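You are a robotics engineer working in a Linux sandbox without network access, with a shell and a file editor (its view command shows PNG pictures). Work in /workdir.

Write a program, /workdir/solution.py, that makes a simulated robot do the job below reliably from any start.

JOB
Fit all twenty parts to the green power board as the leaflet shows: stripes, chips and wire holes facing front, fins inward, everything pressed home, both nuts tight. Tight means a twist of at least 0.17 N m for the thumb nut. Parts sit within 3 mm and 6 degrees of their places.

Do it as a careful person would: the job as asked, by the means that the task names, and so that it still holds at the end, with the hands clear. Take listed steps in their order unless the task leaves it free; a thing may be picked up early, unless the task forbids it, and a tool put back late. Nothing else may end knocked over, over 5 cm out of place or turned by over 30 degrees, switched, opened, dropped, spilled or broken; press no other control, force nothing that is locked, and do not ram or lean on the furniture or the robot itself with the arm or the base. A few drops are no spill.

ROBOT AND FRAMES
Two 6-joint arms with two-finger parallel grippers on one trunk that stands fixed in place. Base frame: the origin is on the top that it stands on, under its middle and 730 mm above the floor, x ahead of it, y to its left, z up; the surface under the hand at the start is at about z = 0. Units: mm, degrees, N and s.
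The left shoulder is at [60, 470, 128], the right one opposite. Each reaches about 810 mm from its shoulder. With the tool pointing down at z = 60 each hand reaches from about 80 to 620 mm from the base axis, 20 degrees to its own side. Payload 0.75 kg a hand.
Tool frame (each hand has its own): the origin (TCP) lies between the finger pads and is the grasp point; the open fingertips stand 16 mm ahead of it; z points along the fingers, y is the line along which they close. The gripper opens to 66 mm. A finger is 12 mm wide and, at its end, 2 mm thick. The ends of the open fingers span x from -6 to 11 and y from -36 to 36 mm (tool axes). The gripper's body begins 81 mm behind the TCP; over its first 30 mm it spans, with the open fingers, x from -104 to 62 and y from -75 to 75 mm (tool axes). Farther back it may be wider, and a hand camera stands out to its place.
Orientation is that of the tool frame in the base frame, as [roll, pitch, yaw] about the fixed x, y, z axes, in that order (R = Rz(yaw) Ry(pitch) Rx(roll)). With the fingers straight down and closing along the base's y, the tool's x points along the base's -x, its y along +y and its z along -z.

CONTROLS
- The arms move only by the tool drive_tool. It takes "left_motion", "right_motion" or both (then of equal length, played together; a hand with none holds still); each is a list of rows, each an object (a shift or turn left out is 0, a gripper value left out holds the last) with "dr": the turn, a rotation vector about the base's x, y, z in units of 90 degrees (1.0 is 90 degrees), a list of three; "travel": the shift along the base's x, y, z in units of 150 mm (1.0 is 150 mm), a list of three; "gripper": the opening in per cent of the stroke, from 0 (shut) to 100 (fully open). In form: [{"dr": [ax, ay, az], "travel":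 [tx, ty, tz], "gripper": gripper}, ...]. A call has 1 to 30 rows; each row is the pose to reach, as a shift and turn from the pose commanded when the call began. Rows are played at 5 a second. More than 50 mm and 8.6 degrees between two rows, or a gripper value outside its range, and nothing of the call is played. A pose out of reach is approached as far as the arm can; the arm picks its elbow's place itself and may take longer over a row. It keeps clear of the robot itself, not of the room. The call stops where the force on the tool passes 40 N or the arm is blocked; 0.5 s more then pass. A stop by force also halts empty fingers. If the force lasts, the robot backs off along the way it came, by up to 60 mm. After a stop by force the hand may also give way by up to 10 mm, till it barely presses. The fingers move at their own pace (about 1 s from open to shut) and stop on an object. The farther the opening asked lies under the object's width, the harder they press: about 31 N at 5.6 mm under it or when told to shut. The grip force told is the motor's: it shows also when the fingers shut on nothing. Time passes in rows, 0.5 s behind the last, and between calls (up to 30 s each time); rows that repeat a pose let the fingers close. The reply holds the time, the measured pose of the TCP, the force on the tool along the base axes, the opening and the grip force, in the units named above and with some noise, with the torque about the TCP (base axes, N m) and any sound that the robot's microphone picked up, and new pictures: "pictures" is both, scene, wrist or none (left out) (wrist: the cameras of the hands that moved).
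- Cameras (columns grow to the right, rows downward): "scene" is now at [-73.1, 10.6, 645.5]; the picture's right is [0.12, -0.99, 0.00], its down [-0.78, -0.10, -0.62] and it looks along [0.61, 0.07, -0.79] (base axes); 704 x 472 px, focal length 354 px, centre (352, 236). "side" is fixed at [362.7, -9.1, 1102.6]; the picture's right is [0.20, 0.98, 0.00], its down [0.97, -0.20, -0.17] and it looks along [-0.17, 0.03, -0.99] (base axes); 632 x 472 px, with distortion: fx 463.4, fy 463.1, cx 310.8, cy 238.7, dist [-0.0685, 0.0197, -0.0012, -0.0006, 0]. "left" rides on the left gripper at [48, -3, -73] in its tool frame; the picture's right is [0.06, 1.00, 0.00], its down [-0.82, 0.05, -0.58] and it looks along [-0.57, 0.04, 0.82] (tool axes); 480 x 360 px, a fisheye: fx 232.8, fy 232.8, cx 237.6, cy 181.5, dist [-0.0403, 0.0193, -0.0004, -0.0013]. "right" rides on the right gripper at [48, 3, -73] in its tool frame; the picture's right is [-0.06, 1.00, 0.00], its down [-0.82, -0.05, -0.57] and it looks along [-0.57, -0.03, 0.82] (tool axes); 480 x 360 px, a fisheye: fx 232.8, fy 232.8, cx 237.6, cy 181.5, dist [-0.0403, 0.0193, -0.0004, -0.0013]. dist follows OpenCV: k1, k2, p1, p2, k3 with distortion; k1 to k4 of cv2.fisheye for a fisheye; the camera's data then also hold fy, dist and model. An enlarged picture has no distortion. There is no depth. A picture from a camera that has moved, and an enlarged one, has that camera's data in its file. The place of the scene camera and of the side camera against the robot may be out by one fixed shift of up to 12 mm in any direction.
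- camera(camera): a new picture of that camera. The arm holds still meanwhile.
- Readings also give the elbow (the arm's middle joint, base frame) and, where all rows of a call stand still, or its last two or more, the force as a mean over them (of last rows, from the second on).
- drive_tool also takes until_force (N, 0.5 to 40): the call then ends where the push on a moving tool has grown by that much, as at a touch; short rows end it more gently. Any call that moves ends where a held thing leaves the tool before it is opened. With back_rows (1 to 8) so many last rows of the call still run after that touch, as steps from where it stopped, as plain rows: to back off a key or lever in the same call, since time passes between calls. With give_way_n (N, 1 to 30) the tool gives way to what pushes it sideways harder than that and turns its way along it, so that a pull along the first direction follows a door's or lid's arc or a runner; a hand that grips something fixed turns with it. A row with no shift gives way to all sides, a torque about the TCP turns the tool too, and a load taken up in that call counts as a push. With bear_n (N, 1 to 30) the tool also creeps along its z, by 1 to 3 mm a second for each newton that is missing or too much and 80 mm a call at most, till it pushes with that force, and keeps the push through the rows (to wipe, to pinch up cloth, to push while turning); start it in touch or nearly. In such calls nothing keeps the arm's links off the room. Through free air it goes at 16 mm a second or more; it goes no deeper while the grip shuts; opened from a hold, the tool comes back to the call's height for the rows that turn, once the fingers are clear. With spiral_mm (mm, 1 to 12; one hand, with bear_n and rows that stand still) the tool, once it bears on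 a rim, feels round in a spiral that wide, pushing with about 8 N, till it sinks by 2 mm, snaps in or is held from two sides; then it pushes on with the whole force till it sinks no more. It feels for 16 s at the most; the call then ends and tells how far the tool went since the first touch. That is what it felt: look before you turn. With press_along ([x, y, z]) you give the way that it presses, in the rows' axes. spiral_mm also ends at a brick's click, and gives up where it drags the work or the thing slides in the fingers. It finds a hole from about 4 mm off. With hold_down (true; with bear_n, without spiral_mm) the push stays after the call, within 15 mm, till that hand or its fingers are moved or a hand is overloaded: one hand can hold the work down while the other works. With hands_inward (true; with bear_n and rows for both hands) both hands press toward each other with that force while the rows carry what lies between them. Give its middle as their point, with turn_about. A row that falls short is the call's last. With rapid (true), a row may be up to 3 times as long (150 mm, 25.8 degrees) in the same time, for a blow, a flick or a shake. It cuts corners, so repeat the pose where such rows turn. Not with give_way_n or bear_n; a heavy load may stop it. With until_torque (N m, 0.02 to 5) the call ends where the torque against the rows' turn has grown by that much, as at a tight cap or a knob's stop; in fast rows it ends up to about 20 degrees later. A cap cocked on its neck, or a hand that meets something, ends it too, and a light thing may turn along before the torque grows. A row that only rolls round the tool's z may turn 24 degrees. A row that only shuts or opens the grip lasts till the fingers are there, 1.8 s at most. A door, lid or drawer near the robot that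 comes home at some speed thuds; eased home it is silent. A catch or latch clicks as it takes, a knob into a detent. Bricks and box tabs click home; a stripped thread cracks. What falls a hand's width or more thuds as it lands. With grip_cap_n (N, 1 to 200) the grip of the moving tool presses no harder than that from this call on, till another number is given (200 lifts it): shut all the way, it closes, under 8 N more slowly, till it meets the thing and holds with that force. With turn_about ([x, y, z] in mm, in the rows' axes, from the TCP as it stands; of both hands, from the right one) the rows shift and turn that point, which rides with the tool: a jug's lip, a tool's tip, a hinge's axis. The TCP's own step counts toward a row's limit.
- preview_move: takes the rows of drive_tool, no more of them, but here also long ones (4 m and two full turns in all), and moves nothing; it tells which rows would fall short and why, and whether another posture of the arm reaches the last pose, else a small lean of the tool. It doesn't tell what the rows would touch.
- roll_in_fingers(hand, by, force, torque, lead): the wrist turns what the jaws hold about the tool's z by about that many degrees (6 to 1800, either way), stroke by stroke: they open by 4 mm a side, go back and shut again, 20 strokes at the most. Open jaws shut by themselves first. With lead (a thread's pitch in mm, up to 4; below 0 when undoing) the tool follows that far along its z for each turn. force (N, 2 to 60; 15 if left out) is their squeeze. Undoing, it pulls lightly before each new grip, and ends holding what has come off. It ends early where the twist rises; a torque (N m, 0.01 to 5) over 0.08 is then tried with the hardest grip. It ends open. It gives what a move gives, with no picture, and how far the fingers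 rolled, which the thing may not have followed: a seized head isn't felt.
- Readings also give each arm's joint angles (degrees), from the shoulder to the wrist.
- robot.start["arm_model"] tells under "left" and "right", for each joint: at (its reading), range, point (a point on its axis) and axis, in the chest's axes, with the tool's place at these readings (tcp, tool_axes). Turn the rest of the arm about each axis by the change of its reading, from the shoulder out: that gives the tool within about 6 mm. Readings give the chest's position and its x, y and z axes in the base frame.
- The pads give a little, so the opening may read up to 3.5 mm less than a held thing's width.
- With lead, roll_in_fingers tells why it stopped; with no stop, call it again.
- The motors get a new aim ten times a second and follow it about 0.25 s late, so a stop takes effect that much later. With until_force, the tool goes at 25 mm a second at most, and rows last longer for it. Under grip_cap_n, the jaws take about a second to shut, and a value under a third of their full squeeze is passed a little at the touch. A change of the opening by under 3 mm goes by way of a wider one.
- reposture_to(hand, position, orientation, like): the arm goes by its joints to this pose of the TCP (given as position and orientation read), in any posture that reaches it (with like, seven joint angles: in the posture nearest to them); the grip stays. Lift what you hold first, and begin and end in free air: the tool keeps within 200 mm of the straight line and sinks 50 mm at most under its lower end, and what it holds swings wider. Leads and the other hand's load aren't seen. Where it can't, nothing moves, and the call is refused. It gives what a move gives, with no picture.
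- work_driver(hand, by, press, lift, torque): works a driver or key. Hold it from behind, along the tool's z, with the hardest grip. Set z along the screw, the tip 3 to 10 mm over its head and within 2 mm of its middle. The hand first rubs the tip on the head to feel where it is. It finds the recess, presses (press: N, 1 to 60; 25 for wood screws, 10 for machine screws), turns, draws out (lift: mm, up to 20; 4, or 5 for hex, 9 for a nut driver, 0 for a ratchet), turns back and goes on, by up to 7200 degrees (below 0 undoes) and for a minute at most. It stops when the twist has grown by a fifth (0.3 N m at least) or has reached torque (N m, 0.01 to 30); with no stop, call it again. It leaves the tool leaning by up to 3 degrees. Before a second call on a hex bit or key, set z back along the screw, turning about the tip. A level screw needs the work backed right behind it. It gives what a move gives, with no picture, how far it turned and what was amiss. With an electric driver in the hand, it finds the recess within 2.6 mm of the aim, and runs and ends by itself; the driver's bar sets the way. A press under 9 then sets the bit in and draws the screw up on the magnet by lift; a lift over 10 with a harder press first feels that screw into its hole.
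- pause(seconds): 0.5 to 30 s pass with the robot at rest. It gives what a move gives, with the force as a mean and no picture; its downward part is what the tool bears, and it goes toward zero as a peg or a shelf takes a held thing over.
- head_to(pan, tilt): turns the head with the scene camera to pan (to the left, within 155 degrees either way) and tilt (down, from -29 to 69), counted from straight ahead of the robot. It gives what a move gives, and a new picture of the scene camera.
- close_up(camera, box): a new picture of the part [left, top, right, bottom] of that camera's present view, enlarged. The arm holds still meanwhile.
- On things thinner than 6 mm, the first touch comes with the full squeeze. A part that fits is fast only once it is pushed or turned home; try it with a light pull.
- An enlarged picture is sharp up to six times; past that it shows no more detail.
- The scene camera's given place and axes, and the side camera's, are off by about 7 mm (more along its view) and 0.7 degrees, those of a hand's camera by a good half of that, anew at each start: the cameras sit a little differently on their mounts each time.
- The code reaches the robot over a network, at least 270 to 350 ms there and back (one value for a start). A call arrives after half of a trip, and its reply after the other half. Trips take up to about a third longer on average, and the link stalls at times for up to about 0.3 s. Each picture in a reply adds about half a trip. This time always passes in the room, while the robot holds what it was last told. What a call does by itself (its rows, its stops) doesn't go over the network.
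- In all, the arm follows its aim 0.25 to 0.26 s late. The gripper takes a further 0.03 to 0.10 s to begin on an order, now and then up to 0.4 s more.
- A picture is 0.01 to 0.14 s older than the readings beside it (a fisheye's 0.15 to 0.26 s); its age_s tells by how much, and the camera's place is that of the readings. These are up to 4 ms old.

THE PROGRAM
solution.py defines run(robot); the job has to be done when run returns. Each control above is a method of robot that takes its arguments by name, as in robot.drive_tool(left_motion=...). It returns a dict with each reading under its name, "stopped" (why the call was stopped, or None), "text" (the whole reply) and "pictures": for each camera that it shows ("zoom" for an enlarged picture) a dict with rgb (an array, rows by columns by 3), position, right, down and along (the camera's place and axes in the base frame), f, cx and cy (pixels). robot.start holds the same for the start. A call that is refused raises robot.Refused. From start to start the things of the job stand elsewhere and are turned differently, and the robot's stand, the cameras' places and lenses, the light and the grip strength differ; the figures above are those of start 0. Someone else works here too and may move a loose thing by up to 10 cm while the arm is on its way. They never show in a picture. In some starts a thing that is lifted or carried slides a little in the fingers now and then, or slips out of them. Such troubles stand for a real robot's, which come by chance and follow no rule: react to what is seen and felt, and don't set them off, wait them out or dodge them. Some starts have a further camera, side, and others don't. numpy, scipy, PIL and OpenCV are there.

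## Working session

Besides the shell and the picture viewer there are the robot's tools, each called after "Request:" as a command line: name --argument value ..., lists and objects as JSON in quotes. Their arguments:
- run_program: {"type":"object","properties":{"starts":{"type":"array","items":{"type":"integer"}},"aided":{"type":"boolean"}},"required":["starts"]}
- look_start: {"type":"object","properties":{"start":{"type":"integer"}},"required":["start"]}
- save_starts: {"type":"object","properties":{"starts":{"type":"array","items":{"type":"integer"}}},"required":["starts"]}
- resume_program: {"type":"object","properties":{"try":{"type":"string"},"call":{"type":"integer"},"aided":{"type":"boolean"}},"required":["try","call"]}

Start 0 reads:
time_s: 0.0
left_position: [386.0, 355.0, 247.7]
left_orientation: [179.9, -0.6, 180.0]
left_force: [0.7, 0.0, -0.1]
left_ft_torque: [0.02, 0.06, 0.02]
left_opening: 66.0
left_gripper_force: 0.1
left_joint angles: [19.4, -2.1, 0.0, 88.8, 0.1, 93.9, 19.4]
left_elbow: [106.2, 454.0, 430.1]
right_position: [289.7, -18.1, 245.3]
right_orientation: [-179.2, -0.3, -179.9]
right_force: [-0.7, -1.2, -1.5]
right_ft_torque: [0.01, -0.03, 0.02]
right_opening: 66.0
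right_gripper_force: 0.0
right_joint angles: [63.1, 39.3, 0.0, 26.6, 0.0, 115.0, 62.9]
right_elbow: [167.0, -260.0, 322.1]
chest position: [-0.1, 0.1, 128.1]
chest axes: [[1.0, 0.0, 0.0], [0.0, 1.0, 0.0], [0.0, 0.0, 1.0]]
head pan, tilt: [7.0, 52.0]
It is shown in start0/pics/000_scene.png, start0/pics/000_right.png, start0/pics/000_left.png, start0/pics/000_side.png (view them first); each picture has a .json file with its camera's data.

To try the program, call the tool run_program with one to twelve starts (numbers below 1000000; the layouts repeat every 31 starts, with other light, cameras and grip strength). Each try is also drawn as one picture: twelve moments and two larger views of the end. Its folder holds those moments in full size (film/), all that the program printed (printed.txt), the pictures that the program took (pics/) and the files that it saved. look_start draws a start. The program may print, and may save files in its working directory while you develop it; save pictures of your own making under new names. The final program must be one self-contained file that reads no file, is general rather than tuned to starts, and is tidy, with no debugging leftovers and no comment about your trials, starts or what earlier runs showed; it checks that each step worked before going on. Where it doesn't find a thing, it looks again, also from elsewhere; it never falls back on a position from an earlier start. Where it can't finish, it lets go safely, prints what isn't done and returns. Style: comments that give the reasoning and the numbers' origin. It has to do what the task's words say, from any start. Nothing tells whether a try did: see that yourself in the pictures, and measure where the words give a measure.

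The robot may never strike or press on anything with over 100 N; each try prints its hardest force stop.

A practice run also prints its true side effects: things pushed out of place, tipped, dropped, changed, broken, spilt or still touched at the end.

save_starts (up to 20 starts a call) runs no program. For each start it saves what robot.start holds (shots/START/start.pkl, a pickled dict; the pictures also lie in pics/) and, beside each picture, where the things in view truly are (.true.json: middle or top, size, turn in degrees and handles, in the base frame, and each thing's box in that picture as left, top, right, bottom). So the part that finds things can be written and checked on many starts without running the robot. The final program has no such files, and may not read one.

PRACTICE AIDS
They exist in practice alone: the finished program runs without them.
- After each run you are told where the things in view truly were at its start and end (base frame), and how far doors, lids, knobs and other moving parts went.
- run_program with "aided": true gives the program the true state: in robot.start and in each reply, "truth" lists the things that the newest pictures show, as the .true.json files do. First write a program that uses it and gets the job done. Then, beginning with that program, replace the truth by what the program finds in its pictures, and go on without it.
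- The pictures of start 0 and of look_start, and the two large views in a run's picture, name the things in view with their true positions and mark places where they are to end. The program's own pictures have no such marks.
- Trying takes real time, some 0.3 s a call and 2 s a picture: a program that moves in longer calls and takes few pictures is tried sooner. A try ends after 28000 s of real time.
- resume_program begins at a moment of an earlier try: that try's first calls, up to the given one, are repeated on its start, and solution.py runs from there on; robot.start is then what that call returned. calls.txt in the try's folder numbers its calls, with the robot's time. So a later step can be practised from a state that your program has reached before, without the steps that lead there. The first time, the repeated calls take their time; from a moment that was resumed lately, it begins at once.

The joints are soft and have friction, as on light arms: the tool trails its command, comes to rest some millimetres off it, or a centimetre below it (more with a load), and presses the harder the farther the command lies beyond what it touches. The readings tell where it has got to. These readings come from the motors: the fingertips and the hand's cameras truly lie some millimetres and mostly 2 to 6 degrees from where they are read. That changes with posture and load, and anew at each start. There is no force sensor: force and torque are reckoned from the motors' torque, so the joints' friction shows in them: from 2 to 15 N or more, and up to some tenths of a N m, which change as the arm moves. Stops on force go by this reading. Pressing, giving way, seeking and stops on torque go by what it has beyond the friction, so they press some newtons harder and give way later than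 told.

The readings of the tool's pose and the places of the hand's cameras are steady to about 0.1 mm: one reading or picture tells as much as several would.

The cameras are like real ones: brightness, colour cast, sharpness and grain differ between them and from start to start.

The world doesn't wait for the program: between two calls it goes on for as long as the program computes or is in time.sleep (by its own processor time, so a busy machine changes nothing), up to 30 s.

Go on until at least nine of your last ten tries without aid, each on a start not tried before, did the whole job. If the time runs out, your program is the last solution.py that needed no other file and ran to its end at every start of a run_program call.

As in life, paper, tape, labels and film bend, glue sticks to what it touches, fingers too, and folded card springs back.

```bash
cd /workdir; ls -laR . | head -100; nproc; free -g; python3 -V
```

```text
.:
total 16
drwxr-xr-x  4 agent agent 4096 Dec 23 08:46 .
drwxr-xr-x 22 root  root  4096 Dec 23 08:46 ..
drwxr-xr-x  2 agent agent 4096 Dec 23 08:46 pics
drwxr-xr-x  3 agent agent 4096 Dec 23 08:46 start0

./pics:
total 8
drwxr-xr-x 2 agent agent 4096 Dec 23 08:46 .
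drwxr-xr-x 4 agent agent 4096 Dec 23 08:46 ..

./start0:
total 12
drwxr-xr-x 3 agent agent 4096 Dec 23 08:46 .
drwxr-xr-x 4 agent agent 4096 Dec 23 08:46 ..
drwxr-xr-x 2 agent agent 4096 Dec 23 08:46 pics

./start0/pics:
total 1412
drwxr-xr-x 2 agent agent   4096 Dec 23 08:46 .
drwxr-xr-x 3 agent agent   4096 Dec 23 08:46 ..
-rw-r--r-- 1 agent agent    272 Jan  1  1970 000_left.json
-rw-r--r-- 1 agent agent 220582 Jan  1  1970 000_left.png
-rw-r--r-- 1 agent agent    274 Jan  1  1970 000_right.json
-rw-r--r-- 1 agent agent 277509 Jan  1  1970 000_right.png
-rw-r--r-- 1 agent agent    193 Jan  1  1970 000_scene.json
-rw-r--r-- 1 agent agent 496341 Jan  1  1970 000_scene.png
-rw-r--r-- 1 agent agent    271 Jan  1  1970 000_side.json
-rw-r--r-- 1 agent agent 420201 Jan  1  1970 000_side.png
2
               total        used        free      shared  buff/cache   available
Mem:               3           0           3           0           0           3
Swap:              0           0           0
Python 3.13.15
```

View /workdir/start0/pics/000_scene.png

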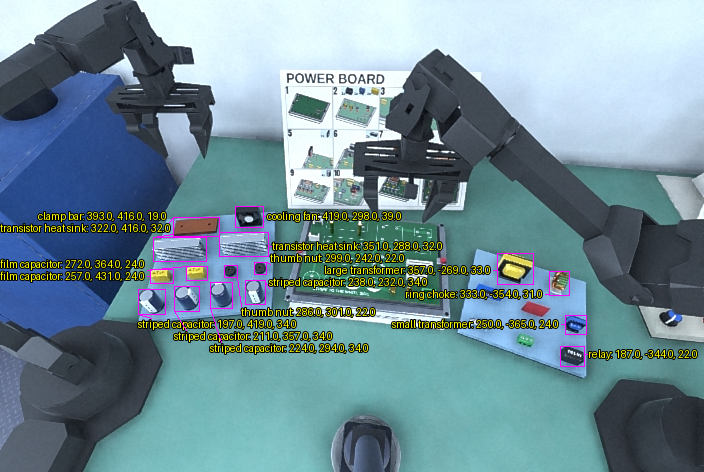

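View /workdir/start0/pics/000_right.png

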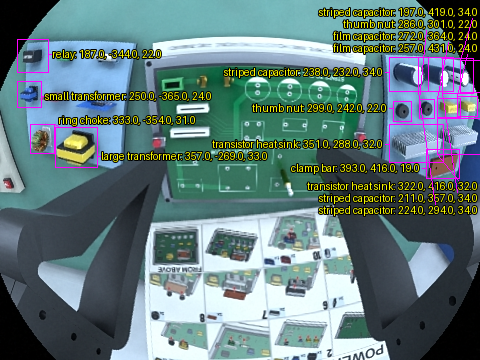

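View /workdir/start0/pics/000_left.png

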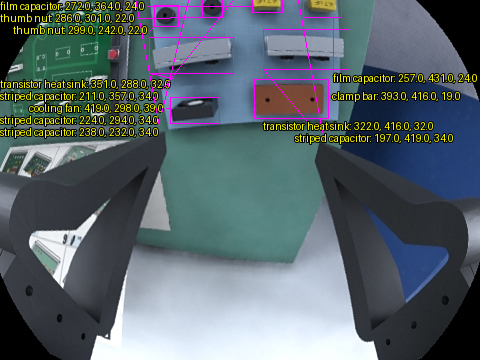

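View /workdir/start0/pics/000_side.png

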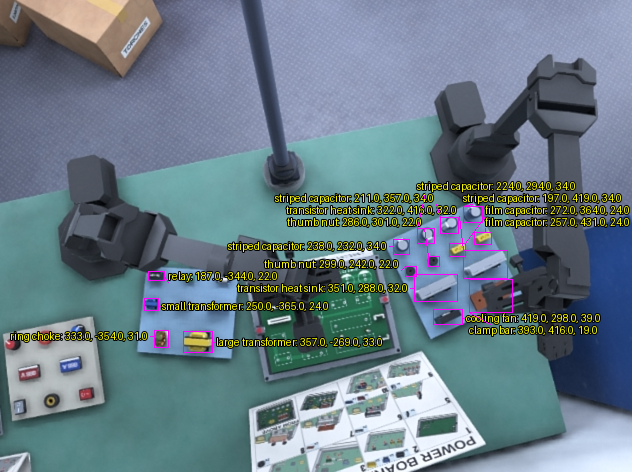

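Request:
save_starts --starts '[0,1,2,3,4,5,6,7,8,9,10,11]'

```text
shots/0: start.pkl, pics/000_scene.true.json, pics/000_right.true.json, pics/000_left.true.json, pics/000_side.true.json
shots/1: start.pkl, pics/000_scene.true.json, pics/000_right.true.json, pics/000_left.true.json, pics/000_side.true.json
shots/2: start.pkl, pics/000_scene.true.json, pics/000_right.true.json, pics/000_left.true.json, pics/000_side.true.json
shots/3: start.pkl, pics/000_scene.true.json, pics/000_right.true.json, pics/000_left.true.json, pics/000_side.true.json
shots/4: start.pkl, pics/000_scene.true.json, pics/000_right.true.json, pics/000_left.true.json, pics/000_side.true.json
shots/5: start.pkl, pics/000_scene.true.json, pics/000_right.true.json, pics/000_left.true.json, pics/000_side.true.json
shots/6: start.pkl, pics/000_scene.true.json, pics/000_right.true.json, pics/000_left.true.json, pics/000_side.true.json
shots/7: start.pkl, pics/000_scene.true.json, pics/000_right.true.json, pics/000_left.true.json, pics/000_side.true.json
shots/8: start.pkl, pics/000_scene.true.json, pics/000_right.true.json, pics/000_left.true.json, pics/000_side.true.json
shots/9: start.pkl, pics/000_scene.true.json, pics/000_right.true.json, pics/000_left.true.json, pics/000_side.true.json
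shots/10: start.pkl, pics/000_scene.true.json, pics/000_right.true.json, pics/000_left.true.json, pics/000_side.true.json
shots/11: start.pkl, pics/000_scene.true.json, pics/000_right.true.json, pics/000_left.true.json, pics/000_side.true.json
```

```bash
cd /workdir; cat start0/pics/*.json; ls -R shots | head -50
```

```text
{"position": [339.8, 351.5, 321.4], "right": [-0.0616, 0.9981, 0.0033], "down": [0.8226, 0.0489, 0.5665], "along": [0.5652, 0.0376, -0.824], "f": 232.8, "cx": 237.6, "cy": 181.5, "fy": 232.8, "dist": [-0.0403, 0.0193, -0.0004, -0.0013], "model": "fisheye", "age_s": 0.215}{"position": [241.8, -14.2, 318.9], "right": [0.057, 0.9983, -0.0137], "down": [0.8205, -0.0391, 0.5703], "along": [0.5688, -0.0437, -0.8213], "f": 232.8, "cx": 237.6, "cy": 181.5, "fy": 232.8, "dist": [-0.0403, 0.0193, -0.0004, -0.0013], "model": "fisheye", "age_s": 0.168}{"position": [-73.1, 10.6, 645.5], "right": [0.1212, -0.9926, 0.0], "down": [-0.7822, -0.0955, -0.6157], "along": [0.6111, 0.0746, -0.788], "f": 354.3, "cx": 352.0, "cy": 236.0, "age_s": 0.044}{"position": [362.7, -9.1, 1102.6], "right": [0.1989, 0.98, 0.0], "down": [0.9655, -0.196, -0.1717], "along": [-0.1683, 0.0342, -0.9851], "f": 463.4, "cx": 310.8, "cy": 238.7, "fy": 463.1, "dist": [-0.0685, 0.0197, -0.0012, -0.0006, 0], "model": "radial", "age_s": 0.069}shots:
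0
1
10
11
2
3
4
5
6
7
8
9

shots/0:
pics
start.pkl

shots/0/pics:
000_left.json
000_left.png
000_left.true.json
000_right.json
000_right.png
000_right.true.json
000_scene.json
000_scene.png
000_scene.true.json
000_side.json
000_side.png
000_side.true.json

shots/1:
pics
start.pkl

shots/1/pics:
000_left.json
000_left.png
000_left.true.json
000_right.json
000_right.png
000_right.true.json
000_scene.json
000_scene.png
000_scene.true.json
000_side.json
000_side.png
000_side.true.json
```

```bash
cd /workdir; cat shots/0/pics/000_scene.true.json; echo; python3 -c "
import pickle
s=pickle.load(open('shots/0/start.pkl','rb'))
for k,v in s.items():
    if k=='pictures':
        for c,p in v.items(): print(c,{a:(b if a!='rgb' else b.shape) for a,b in p.items()})
    else: print(k,':',v)
"
```

```text
{"time_s": 0.0, "things": [{"name": "transistor heat sink", "centre": [322.0, 416.0, 32.0], "size": [90.0, 29.0, 48.0], "yaw": -77.0, "tilt": 0, "foot_top_z": [8.0, 56.0], "box": [153, 237, 206, 261]}, {"name": "transistor heat sink", "centre": [351.0, 288.0, 32.0], "size": [90.0, 29.0, 48.0], "yaw": -77.0, "tilt": 0, "foot_top_z": [8.0, 56.0], "box": [219, 232, 268, 256]}, {"name": "cooling fan", "centre": [419.0, 298.0, 39.0], "size": [15.0, 50.0, 50.0], "yaw": 13.0, "tilt": 0, "foot_top_z": [14.0, 64.0], "box": [235, 206, 263, 227]}, {"name": "clamp bar", "centre": [393.0, 416.0, 19.0], "size": [92.0, 40.0, 9.0], "yaw": -77.0, "tilt": 0, "foot_top_z": [14.0, 23.0], "box": [173, 217, 219, 236]}, {"name": "film capacitor", "centre": [257.0, 431.0, 24.0], "size": [32.0, 15.0, 31.0], "yaw": -77.0, "tilt": 0, "foot_top_z": [8.0, 39.0], "box": [150, 269, 173, 283]}, {"name": "film capacitor", "centre": [272.0, 364.0, 24.0], "size": [32.0, 15.0, 31.0], "yaw": -77.0, "tilt": 0, "foot_top_z":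 [8.0, 39.0], "box": [186, 266, 207, 280]}, {"name": "large transformer", "centre": [357.0, -269.0, 33.0], "size": [54.0, 44.0, 50.0], "yaw": -105.0, "tilt": 0, "foot_top_z": [8.0, 58.0], "box": [497, 253, 533, 284]}, {"name": "small transformer", "centre": [250.0, -365.0, 24.0], "size": [27.0, 25.0, 31.0], "yaw": -105.0, "tilt": 0, "foot_top_z": [8.0, 39.0], "box": [565, 315, 586, 334]}, {"name": "ring choke", "centre": [333.0, -354.0, 31.0], "size": [36.0, 22.0, 45.0], "yaw": -15.0, "tilt": 0, "foot_top_z": [8.0, 53.0], "box": [549, 271, 569, 295]}, {"name": "relay", "centre": [187.0, -344.0, 22.0], "size": [30.0, 20.0, 28.0], "yaw": -105.0, "tilt": 0, "foot_top_z": [8.0, 36.0], "box": [560, 346, 584, 366]}, {"name": "thumb nut", "centre": [286.0, 301.0, 22.0], "size": [23.0, 23.0, 16.0], "yaw": -77.0, "tilt": 0, "foot_top_z": [14.0, 30.0], "box": [224, 265, 237, 277]}, {"name": "thumb nut", "centre": [299.0, 242.0, 22.0], "size": [23.0, 23.0, 16.0], "yaw": -77.0, "tilt": 0, "foot_top_z": [14.0, 30.0], "box": [254, 262, 266, 274]}, {"name": "striped capacitor", "centre": [197.0, 419.0, 34.0], "size": [30.0, 30.0, 51.0], "yaw": -77.0, "tilt": 0, "foot_top_z": [8.0, 59.0], "box": [138, 289, 165, 314]}, {"name": "striped capacitor", "centre": [211.0, 357.0, 34.0], "size": [30.0, 30.0, 51.0], "yaw": 13.0, "tilt": 0, "foot_top_z": [8.0, 59.0], "box": [174, 286, 199, 311]}, {"name": "striped capacitor", "centre": [224.0, 294.0, 34.0], "size": [30.0, 30.0, 51.0], "yaw": 103.0, "tilt": 0, "foot_top_z": [8.0, 59.0], "box": [210, 282, 232, 308]}, {"name": "striped capacitor", "centre": [238.0, 232.0, 34.0], "size": [30.0, 30.0, 51.0], "yaw": -77.0, "tilt": 0, "foot_top_z": [8.0, 59.0], "box": [245, 280, 265, 304]}]}
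stopped : None
text : time_s: 0.0
left_position: [386.0, 355.0, 247.7]
left_orientation: [179.9, -0.6, 180.0]
left_force: [0.7, 0.0, -0.1]
left_ft_torque: [0.02, 0.06, 0.02]
left_opening: 66.0
left_gripper_force: 0.1
left_joint angles: [19.4, -2.1, 0.0, 88.8, 0.1, 93.9, 19.4]
left_elbow: [106.2, 454.0, 430.1]
right_position: [289.7, -18.1, 245.3]
right_orientation: [-179.2, -0.3, -179.9]
right_force: [-0.7, -1.2, -1.5]
right_ft_torque: [0.01, -0.03, 0.02]
right_opening: 66.0
right_gripper_force: 0.0
right_joint angles: [63.1, 39.3, 0.0, 26.6, 0.0, 115.0, 62.9]
right_elbow: [167.0, -260.0, 322.1]
chest position: [-0.1, 0.1, 128.1]
chest axes: [[1.0, 0.0, 0.0], [0.0, 1.0, 0.0], [0.0, 0.0, 1.0]]
head pan, tilt: [7.0, 52.0]
time_s : 0.0
left_position : [386.0, 355.0, 247.7]
left_orientation : [179.9, -0.6, 180.0]
left_force : [0.7, 0.0, -0.1]
left_ft_torque : [0.02, 0.06, 0.02]
left_opening : 66.0
left_gripper_force : 0.1
left_joint angles : [19.4, -2.1, 0.0, 88.8, 0.1, 93.9, 19.4]
left_elbow : [106.2, 454.0, 430.1]
right_position : [289.7, -18.1, 245.3]
right_orientation : [-179.2, -0.3, -179.9]
right_force : [-0.7, -1.2, -1.5]
right_ft_torque : [0.01, -0.03, 0.02]
right_opening : 66.0
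right_gripper_force : 0.0
right_joint angles : [63.1, 39.3, 0.0, 26.6, 0.0, 115.0, 62.9]
right_elbow : [167.0, -260.0, 322.1]
chest position : [-0.1, 0.1, 128.1]
chest axes : [[1.0, 0.0, 0.0], [0.0, 1.0, 0.0], [0.0, 0.0, 1.0]]
head pan, tilt : [7.0, 52.0]
scene {'position': array([-73.1,  10.6, 645.5]), 'right': array([ 0.1212, -0.9926,  0.    ]), 'down': array([-0.7822, -0.0955, -0.6157]), 'along': array([ 0.6111,  0.0746, -0.788 ]), 'f': 354.3, 'cx': 352.0, 'cy': 236.0, 'age_s': 0.044, 'rgb': (472, 704, 3)}
right {'position': array([241.8, -14.2, 318.9]), 'right': array([ 0.057 ,  0.9983, -0.0137]), 'down': array([ 0.8205, -0.0391,  0.5703]), 'along': array([ 0.5688, -0.0437, -0.8213]), 'f': 232.8, 'cx': 237.6, 'cy': 181.5, 'fy': 232.8, 'dist': array([-0.0403,  0.0193, -0.0004, -0.0013]), 'model': 'fisheye', 'age_s': 0.168, 'rgb': (360, 480, 3)}
left {'position': array([339.8, 351.5, 321.4]), 'right': array([-0.0616,  0.9981,  0.0033]), 'down': array([0.8226, 0.0489, 0.5665]), 'along': array([ 0.5652,  0.0376, -0.824 ]), 'f': 232.8, 'cx': 237.6, 'cy': 181.5, 'fy': 232.8, 'dist': array([-0.0403,  0.0193, -0.0004, -0.0013]), 'model': 'fisheye', 'age_s': 0.215, 'rgb': (360, 480, 3)}
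side {'position': array([ 362.7,   -9.1, 1102.6]), 'right': array([0.1989, 0.98  , 0.    ]), 'down': array([ 0.9655, -0.196 , -0.1717]), 'along': array([-0.1683,  0.0342, -0.9851]), 'f': 463.4, 'cx': 310.8, 'cy': 238.7, 'fy': 463.1, 'dist': array([-0.0685,  0.0197, -0.0012, -0.0006,  0.    ]), 'model': 'radial', 'age_s': 0.069, 'rgb': (472, 632, 3)}
arm_model : {'left': {'at': [19.39, -2.11, 0.0, 88.8, 0.09, 93.94, 19.39], 'range': [[-175.0, 175.0], [-104.0, 70.0], [0.0, 0.0], [2.0, 178.0], [-175.0, 175.0], [-105.0, 126.0], [-175.0, 175.0]], 'point': [[60.0, 470.0, -48.0], [60.0, 470.0, 0.0], [60.0, 470.0, 0.0], [105.7, 453.9, 302.0], [294.1, 387.6, 313.6], [388.2, 354.5, 319.3], [387.1, 354.7, 214.6]], 'axis': [[0.0, 0.0, -1.0], [0.332, 0.9433, 0.0], [0.0, 0.0, 0.0], [0.332, 0.9433, 0.0], [-0.9417, 0.3315, -0.0577], [0.3321, 0.9432, -0.0016], [0.0109, -0.0022, 0.9999]], 'slides': [False, False, False, False, False, False, False], 'tcp': [386.1, 354.9, 119.6], 'tool_axes': [[-0.9999, -0.0006, 0.0101], [-0.0006, 1.0, 0.0022], [-0.0101, 0.0022, -0.9999]]}, 'right': {'at': [63.06, 39.3, 0.0, 26.58, -0.01, 115.0, 62.94], 'range': [[-175.0, 175.0], [-104.0, 70.0], [0.0, 0.0], [2.0, 178.0], [-175.0, 175.0], [-105.0, 126.0], [-175.0, 175.0]], 'point': [[60.0, -470.0, -48.0], [60.0, -470.0, 0.0], [60.0, -470.0, 0.0], [167.0, -259.5, 194.5], [249.7, -96.8, 276.2], [291.0, -15.4, 317.1], [290.3, -16.9, 212.3]], 'axis': [[0.0, 0.0, 1.0], [-0.8915, 0.4531, 0.0], [0.0, 0.0, 0.0], [-0.8915, 0.4531, 0.0], [0.4135, 0.8136, 0.4087], [-0.8914, 0.4532, -0.0002], [-0.0068, -0.0137, -0.9999]], 'slides': [False, False, False, False, False, False, False], 'tcp': [289.7, -18.2, 117.4], 'tool_axes': [[-1.0, -0.0012, 0.006], [-0.0013, 0.9999, -0.0137], [-0.006, -0.0137, -0.9999]]}}
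```

Request:
look_start --start 1

```text
time_s: 0.0
left_position: [288.2, 387.3, 273.6]
left_orientation: [179.8, -0.4, -180.0]
left_force: [0.5, 0.2, -0.8]
left_ft_torque: [0.02, 0.02, 0.03]
left_opening: 66.0
left_gripper_force: 0.1
left_joint angles: [19.9, -21.1, 0.0, 102.7, 0.0, 98.9, 19.8]
left_elbow: [11.1, 488.2, 429.0]
right_position: [395.9, -469.6, 204.5]
right_orientation: [179.9, -0.6, 179.9]
right_force: [0.0, 0.6, 1.2]
right_ft_torque: [0.01, -0.03, 0.01]
right_opening: 66.0
right_gripper_force: 0.2
right_joint angles: [0.0, -3.8, 0.0, 99.0, 0.1, 85.5, 0.0]
right_elbow: [98.9, -470.0, 431.0]
chest position: [-0.1, -0.0, 127.9]
chest axes: [[1.0, 0.0, 0.0], [0.0, 1.0, 0.0], [0.0, 0.0, 1.0]]
head pan, tilt: [12.6, 60.7]
pictures: runs/002_start1/pics/000_scene.png, runs/002_start1/pics/000_right.png, runs/002_start1/pics/000_left.png, runs/002_start1/pics/000_side.png
```

View /workdir/runs/002_start1/pics/000_scene.png

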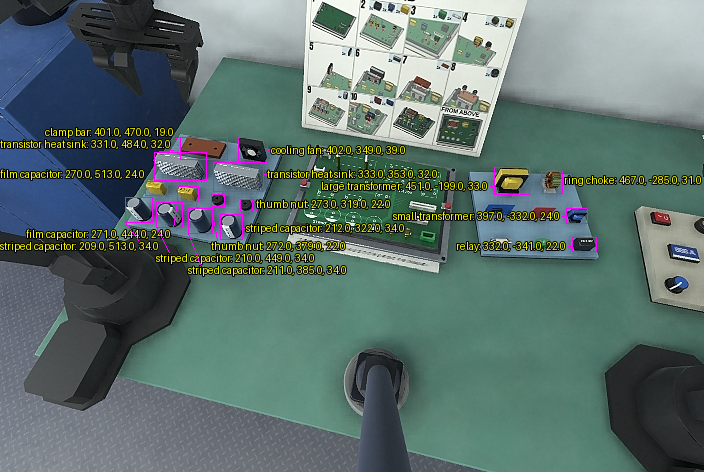

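```bash
cd /workdir; mkdir -p tmp; python3 -c "
from PIL import Image
ims=[Image.open(f'shots/{i}/pics/000_scene.png') for i in range(12)]
for k in range(2):
    W=Image.new('RGB',(704*2,472*3))
    for j in range(6): W.paste(ims[k*6+j],((j%2)*704,(j//2)*472))
    W.save(f'tmp/scenes{k}.png')
"; ls shots/*/pics/*side.png
```

```text
shots/0/pics/000_side.png
shots/1/pics/000_side.png
shots/10/pics/000_side.png
shots/11/pics/000_side.png
shots/2/pics/000_side.png
shots/3/pics/000_side.png
shots/4/pics/000_side.png
shots/5/pics/000_side.png
shots/6/pics/000_side.png
shots/7/pics/000_side.png
shots/8/pics/000_side.png
shots/9/pics/000_side.png
```

View /workdir/tmp/scenes0.png

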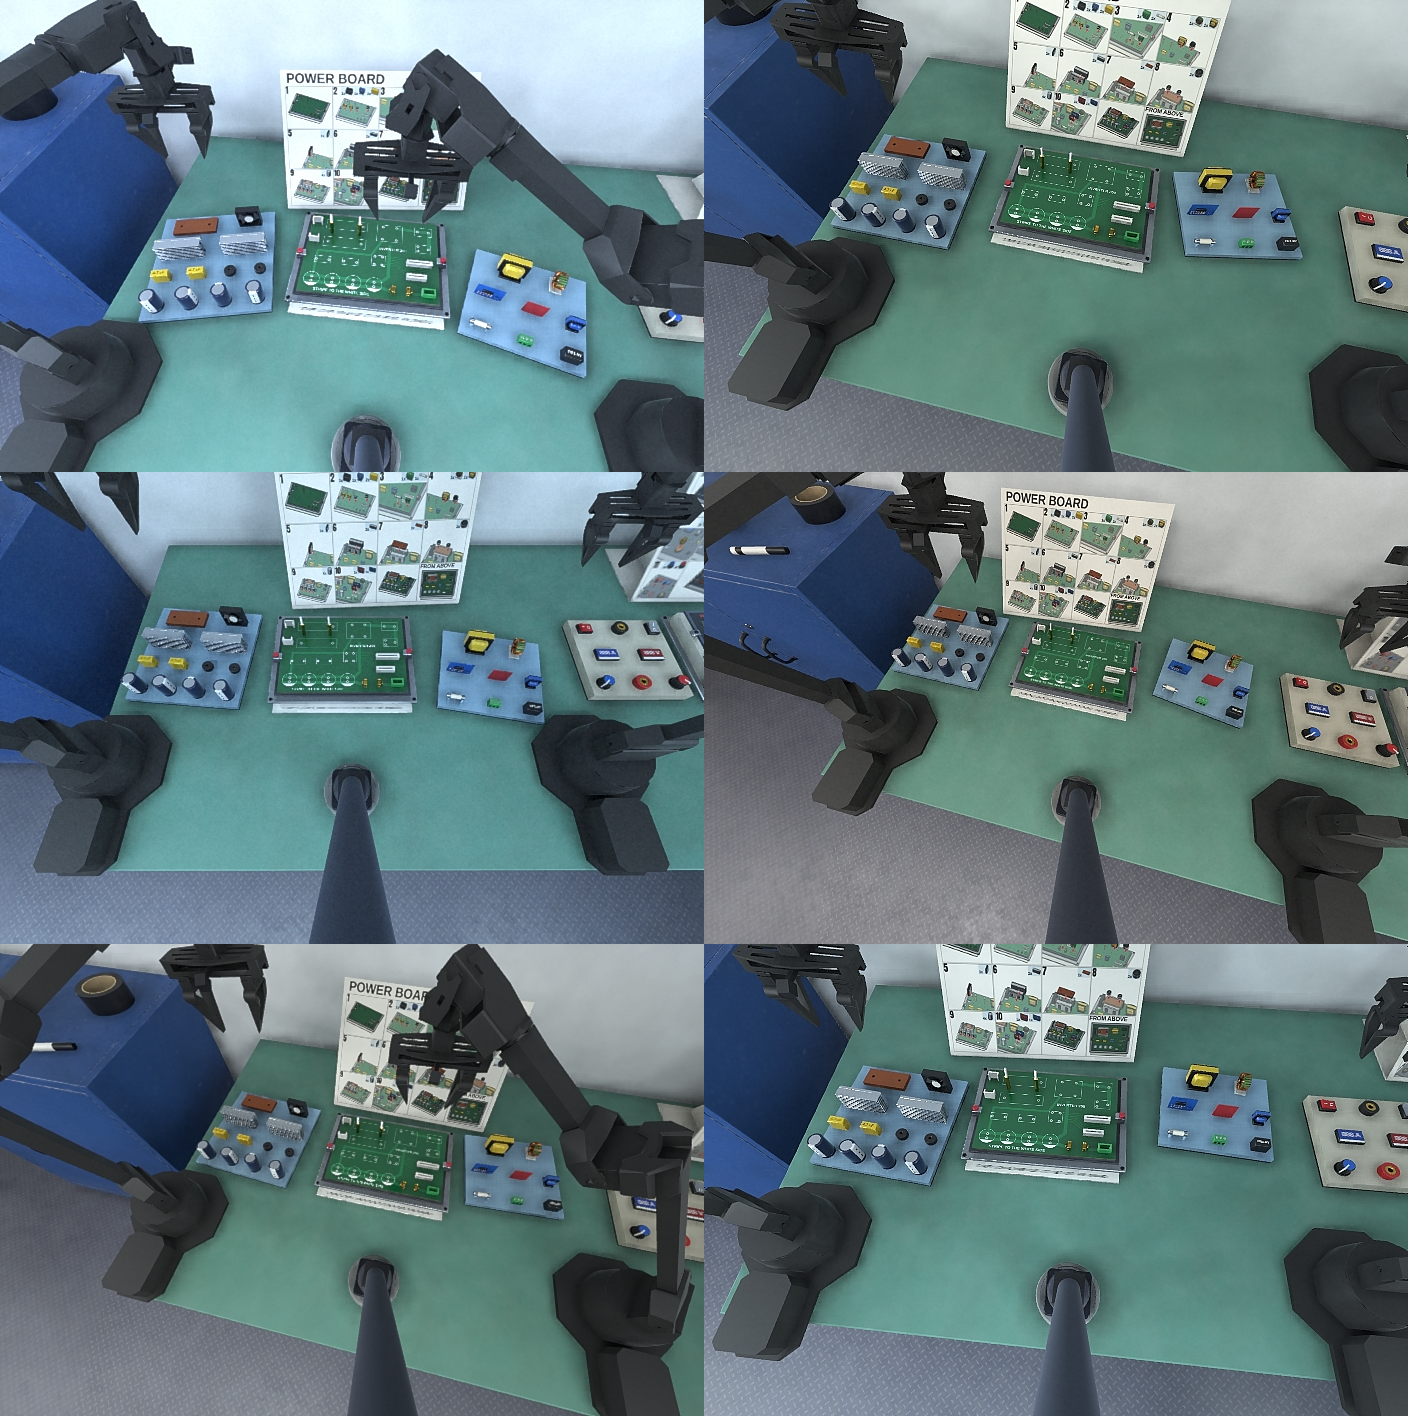

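View /workdir/tmp/scenes1.png

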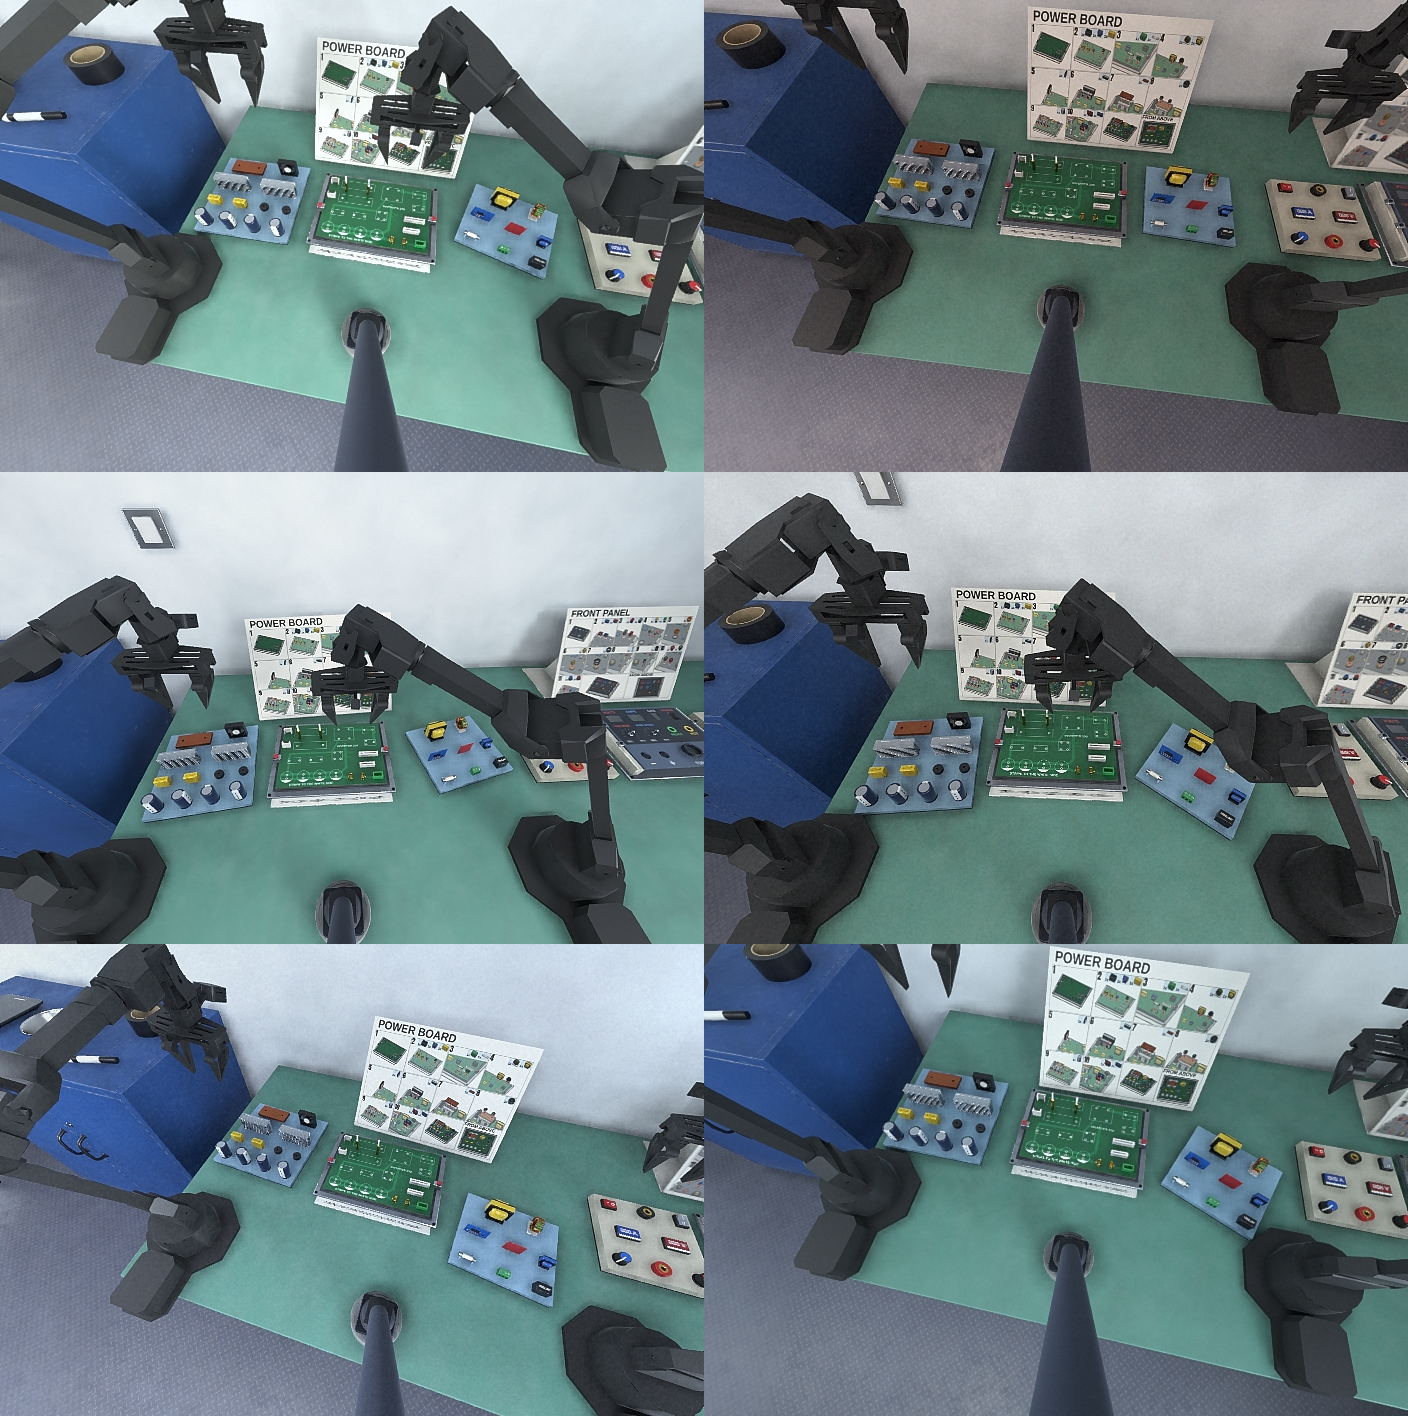

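```bash
cd /workdir; cat > solution.py <<'EOF'
import numpy as np, json
from PIL import Image
def run(robot):
    print(json.dumps(robot.start.get('truth'), default=str))
    r=robot.head_to(pan=8,tilt=42)
    print(r['text'])
    print({k:v for k,v in r['pictures']['scene'].items() if k!='rgb'})
    r=robot.close_up(camera='scene',box=[200,60,520,280])
    print(r['text'])
    print({k:(v if k!='rgb' else v.shape) for k,v in r['pictures']['zoom'].items()})
EOF
```

```text
(no output)
```

Request:
run_program --starts '[1]' --aided true

```text
start 1: the program ran to its end; ended at 2 s after 2 calls; force stops 0; side effects: none; picture: runs/003_start1/film.png
truly, at the start (base frame, mm): transistor heat sink middle [331.0, 484.0, 32.0], turned -89.0 degrees; transistor heat sink middle [333.0, 353.0, 32.0], turned -89.0 degrees; cooling fan middle [402.0, 349.0, 39.0], turned 1.0 degrees; clamp bar middle [401.0, 470.0, 19.0], turned -89.0 degrees; film capacitor middle [270.0, 513.0, 24.0], turned -89.0 degrees; film capacitor middle [271.0, 444.0, 24.0], turned -89.0 degrees; large transformer middle [451.0, -199.0, 33.0], turned -79.0 degrees; small transformer middle [397.0, -332.0, 24.0], turned -79.0 degrees; ring choke middle [467.0, -285.0, 31.0], turned 11.0 degrees; relay middle [332.0, -341.0, 22.0], turned -79.0 degrees; thumb nut middle [272.0, 379.0, 22.0], turned -89.0 degrees; thumb nut middle [273.0, 319.0, 22.0], turned -89.0 degrees; striped capacitor middle [209.0, 513.0, 34.0], turned -89.0 degrees; striped capacitor middle [210.0, 449.0, 34.0], turned 1.0 degrees; striped capacitor middle [211.0, 385.0, 34.0], turned 91.0 degrees; striped capacitor middle [212.0, 322.0, 34.0], turned -89.0 degrees
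truly, at the end (base frame, mm): transistor heat sink middle [331.0, 484.0, 32.0], turned -89.0 degrees; transistor heat sink middle [333.0, 353.0, 32.0], turned -89.0 degrees; cooling fan middle [402.0, 349.0, 39.0], turned 1.0 degrees; clamp bar middle [401.0, 470.0, 19.0], turned -89.0 degrees; film capacitor middle [270.0, 513.0, 24.0], turned -89.0 degrees; film capacitor middle [271.0, 444.0, 24.0], turned -89.0 degrees; large transformer middle [451.0, -199.0, 33.0], turned -79.0 degrees; small transformer middle [397.0, -332.0, 24.0], turned -79.0 degrees; ring choke middle [467.0, -285.0, 31.0], turned 11.0 degrees; relay middle [332.0, -341.0, 22.0], turned -79.0 degrees; thumb nut middle [272.0, 379.0, 22.0], turned -89.0 degrees; thumb nut middle [273.0, 319.0, 22.0], turned -89.0 degrees; striped capacitor middle [209.0, 513.0, 34.0], turned -89.0 degrees; striped capacitor middle [210.0, 449.0, 34.0], turned 1.0 degrees; striped capacitor middle [211.0, 385.0, 34.0], turned 91.0 degrees; striped capacitor middle [212.0, 322.0, 34.0], turned -89.0 degrees
, 58.0]}, {"name": "small transformer", "centre": [397.0, -332.0, 24.0], "size": [27.0, 25.0, 31.0], "yaw": -79.0, "tilt": 0, "foot_top_z": [8.0, 39.0]}, {"name": "ring choke", "centre": [467.0, -285.0, 31.0], "size": [36.0, 22.0, 45.0], "yaw": 11.0, "tilt": 0, "foot_top_z": [8.0, 53.0]}, {"name": "relay", "centre": [332.0, -341.0, 22.0], "size": [30.0, 20.0, 28.0], "yaw": -79.0, "tilt": 0, "foot_top_z": [8.0, 36.0]}, {"name": "thumb nut", "centre": [272.0, 379.0, 22.0], "size": [23.0, 23.0, 16.0], "yaw": -89.0, "tilt": 0, "foot_top_z": [14.0, 30.0]}, {"name": "thumb nut", "centre": [273.0, 319.0, 22.0], "size": [23.0, 23.0, 16.0], "yaw": -89.0, "tilt": 0, "foot_top_z": [14.0, 30.0]}, {"name": "striped capacitor",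 "centre": [209.0, 513.0, 34.0], "size": [30.0, 30.0, 51.0], "yaw": -89.0, "tilt": 0, "foot_top_z": [8.0, 59.0]}, {"name": "striped capacitor", "centre": [210.0, 449.0, 34.0], "size": [30.0, 30.0, 51.0], "yaw": 1.0, "tilt": 0, "foot_top_z": [8.0, 59.0]}, {"name": "striped capacitor", "centre": [211.0, 385.0, 34.0], "size": [30.0, 30.0, 51.0], "yaw": 91.0, "tilt": 0, "foot_top_z": [8.0, 59.0]}, {"name": "striped capacitor", "centre": [212.0, 322.0, 34.0], "size": [30.0, 30.0, 51.0], "yaw": -89.0, "tilt": 0, "foot_top_z": [8.0, 59.0]}]
time_s: 1.5
left_position: [288.1, 387.1, 273.6]
left_orientation: [179.9, -0.5, -180.0]
left_force: [-0.8, -0.9, -0.2]
left_ft_torque: [0.04, 0.05, 0.01]
left_opening: 66.0
left_gripper_force: 0.1
left_joint angles: [19.9, -21.1, 0.0, 102.7, 0.1, 98.9, 19.8]
left_elbow: [11.1, 488.2, 429.0]
right_position: [395.9, -469.4, 204.5]
right_orientation: [179.8, -0.6, 179.9]
right_force: [-1.0, 0.3, 0.1]
right_ft_torque: [-0.04, 0.05, -0.02]
right_opening: 66.0
right_gripper_force: 0.1
right_joint angles: [0.0, -3.8, 0.0, 99.0, 0.2, 85.5, 0.0]
right_elbow: [98.9, -470.0, 431.0]
chest position: [-0.1, -0.0, 127.9]
chest axes: [[1.0, 0.0, 0.0], [0.0, 1.0, 0.0], [0.0, 0.0, 1.0]]
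head pan, tilt: [8.1, 42.1]
{'position': array([-62.4,  13.9, 661.8]), 'right': array([ 0.1407, -0.9901,  0.    ]), 'down': array([-0.6635, -0.0943, -0.7422]), 'along': array([ 0.7348,  0.1044, -0.6702]), 'f': 362.6, 'cx': 352.0, 'cy': 236.0, 'age_s': 0.039}
2.15 times; it has an f, cx and cy of its own
{'position': array([-62.4,  13.9, 661.8]), 'right': array([ 0.1406, -0.9901,  0.    ]), 'down': array([-0.6634, -0.0942, -0.7423]), 'along': array([ 0.7349,  0.1044, -0.6701]), 'f': 778.0, 'cx': 334.8, 'cy': 377.6, 'age_s': 0.028, 'rgb': (472, 704, 3)}
```

```bash
cd /workdir; ls -R runs/003_start1; cat runs/003_start1/calls.txt; head -c 1500 runs/003_start1/printed.txt
```

```text
runs/003_start1:
calls.txt
film
film.png
pics
printed.txt
solution.py

runs/003_start1/film:
00_0s.png
01_0s.png
02_0s.png
03_1s.png
04_1s.png
05_1s.png
06_1s.png
07_1s.png
08_1s.png
09_2s.png
10_2s.png
11_2s.png

runs/003_start1/pics:
000_left.json
000_left.png
000_right.json
000_right.png
000_scene.json
000_scene.png
000_side.json
000_side.png
001_scene.json
001_scene.png
002_zoom.json
002_zoom.png
1 1.5 s head_to
2 2.1 s close_up
[{"name": "transistor heat sink", "centre": [331.0, 484.0, 32.0], "size": [90.0, 29.0, 48.0], "yaw": -89.0, "tilt": 0, "foot_top_z": [8.0, 56.0]}, {"name": "transistor heat sink", "centre": [333.0, 353.0, 32.0], "size": [90.0, 29.0, 48.0], "yaw": -89.0, "tilt": 0, "foot_top_z": [8.0, 56.0]}, {"name": "cooling fan", "centre": [402.0, 349.0, 39.0], "size": [15.0, 50.0, 50.0], "yaw": 1.0, "tilt": 0, "foot_top_z": [14.0, 64.0]}, {"name": "clamp bar", "centre": [401.0, 470.0, 19.0], "size": [92.0, 40.0, 9.0], "yaw": -89.0, "tilt": 0, "foot_top_z": [14.0, 23.0]}, {"name": "film capacitor", "centre": [270.0, 513.0, 24.0], "size": [32.0, 15.0, 31.0], "yaw": -89.0, "tilt":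 0, "foot_top_z": [8.0, 39.0]}, {"name": "film capacitor", "centre": [271.0, 444.0, 24.0], "size": [32.0, 15.0, 31.0], "yaw": -89.0, "tilt": 0, "foot_top_z": [8.0, 39.0]}, {"name": "large transformer", "centre": [451.0, -199.0, 33.0], "size": [54.0, 44.0, 50.0], "yaw": -79.0, "tilt": 0, "foot_top_z": [8.0, 58.0]}, {"name": "small transformer", "centre": [397.0, -332.0, 24.0], "size": [27.0, 25.0, 31.0], "yaw": -79.0, "tilt": 0, "foot_top_z": [8.0, 39.0]}, {"name": "ring choke", "centre": [467.0, -285.0, 31.0], "size": [36.0, 22.0, 45.0], "yaw": 11.0, "tilt": 0, "foot_top_z": [8.0, 53.0]}, {"name": "relay", "centre": [332.0, -341.0, 22.0], "size": [30.0, 20.0, 28.0], "yaw": -79.0, "tilt": 0, "foot_top_z": [8.0, 36.0]}, {"name": "thumb nut", "centre": [272.0, 379.0, 22.0], "size": [23.0, 23.0, 16.0], "yaw": -89.0, "til
```

View /workdir/runs/003_start1/film.png

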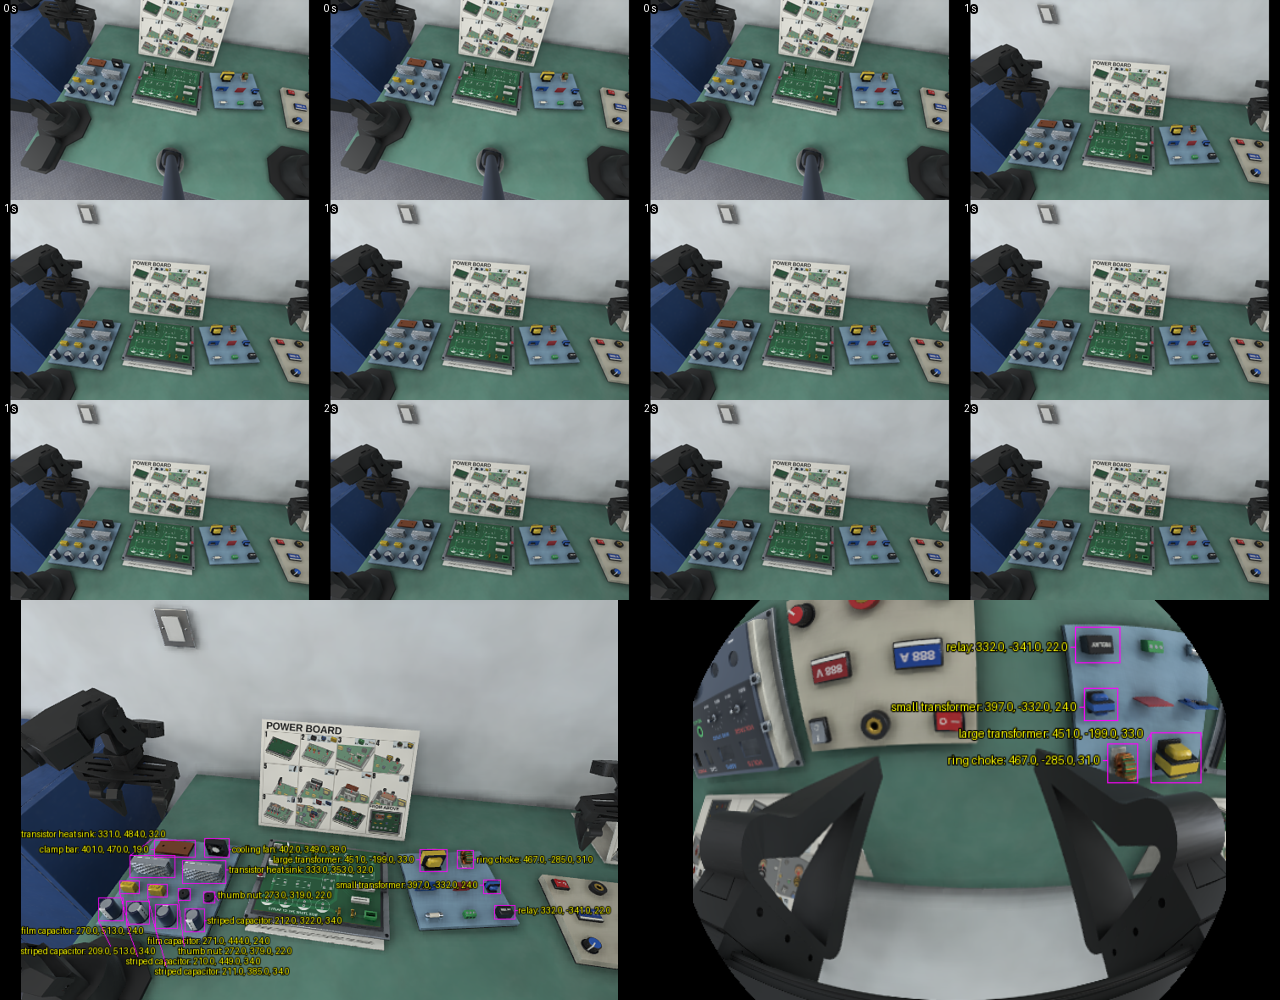

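```bash
cd /workdir; cat > solution.py <<'EOF'
import numpy as np, json
from PIL import Image
def run(robot):
    r=robot.head_to(pan=8,tilt=42)
    def z(cx,cy,k):
        w=704/k/2;h=472/k/2
        return robot.close_up(camera='scene',box=[int(cx-w),int(cy-h),int(cx+w),int(cy+h)])
    z(372,210,3.2)
    for cx,cy in [(325,180),(420,190),(325,245),(420,250)]: z(cx,cy,6)
    z(355,345,3.5)
    for cx,cy in [(310,320),(395,325),(310,370),(395,375)]: z(cx,cy,6)
    z(170,350,3.5); z(520,335,4)
    for cx,cy in [(195,315),(150,365),(200,365),(510,315),(520,360)]: z(cx,cy,6)
EOF
```

```text
(no output)
```

Request:
run_program --starts '[1]'

```text
start 1: the program ran to its end; ended at 12 s after 18 calls; force stops 0; side effects: none; picture: runs/004_start1/film.png
truly, at the start (base frame, mm): transistor heat sink middle [331.0, 484.0, 32.0], turned -89.0 degrees; transistor heat sink middle [333.0, 353.0, 32.0], turned -89.0 degrees; cooling fan middle [402.0, 349.0, 39.0], turned 1.0 degrees; clamp bar middle [401.0, 470.0, 19.0], turned -89.0 degrees; film capacitor middle [270.0, 513.0, 24.0], turned -89.0 degrees; film capacitor middle [271.0, 444.0, 24.0], turned -89.0 degrees; large transformer middle [451.0, -199.0, 33.0], turned -79.0 degrees; small transformer middle [397.0, -332.0, 24.0], turned -79.0 degrees; ring choke middle [467.0, -285.0, 31.0], turned 11.0 degrees; relay middle [332.0, -341.0, 22.0], turned -79.0 degrees; thumb nut middle [272.0, 379.0, 22.0], turned -89.0 degrees; thumb nut middle [273.0, 319.0, 22.0], turned -89.0 degrees; striped capacitor middle [209.0, 513.0, 34.0], turned -89.0 degrees; striped capacitor middle [210.0, 449.0, 34.0], turned 1.0 degrees; striped capacitor middle [211.0, 385.0, 34.0], turned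 91.0 degrees; striped capacitor middle [212.0, 322.0, 34.0], turned -89.0 degrees
truly, at the end (base frame, mm): transistor heat sink middle [331.0, 484.0, 32.0], turned -89.0 degrees; transistor heat sink middle [333.0, 353.0, 32.0], turned -89.0 degrees; cooling fan middle [402.0, 349.0, 39.0], turned 1.0 degrees; clamp bar middle [401.0, 470.0, 19.0], turned -89.0 degrees; film capacitor middle [270.0, 513.0, 24.0], turned -89.0 degrees; film capacitor middle [271.0, 444.0, 24.0], turned -89.0 degrees; large transformer middle [451.0, -199.0, 33.0], turned -79.0 degrees; small transformer middle [397.0, -332.0, 24.0], turned -79.0 degrees; ring choke middle [467.0, -285.0, 31.0], turned 11.0 degrees; relay middle [332.0, -341.0, 22.0], turned -79.0 degrees; thumb nut middle [272.0, 379.0, 22.0], turned -89.0 degrees; thumb nut middle [273.0, 319.0, 22.0], turned -89.0 degrees; striped capacitor middle [209.0, 513.0, 34.0], turned -89.0 degrees; striped capacitor middle [210.0, 449.0, 34.0], turned 1.0 degrees; striped capacitor middle [211.0, 385.0, 34.0], turned 91.0 degrees; striped capacitor middle [212.0, 322.0, 34.0], turned -89.0 degrees
```

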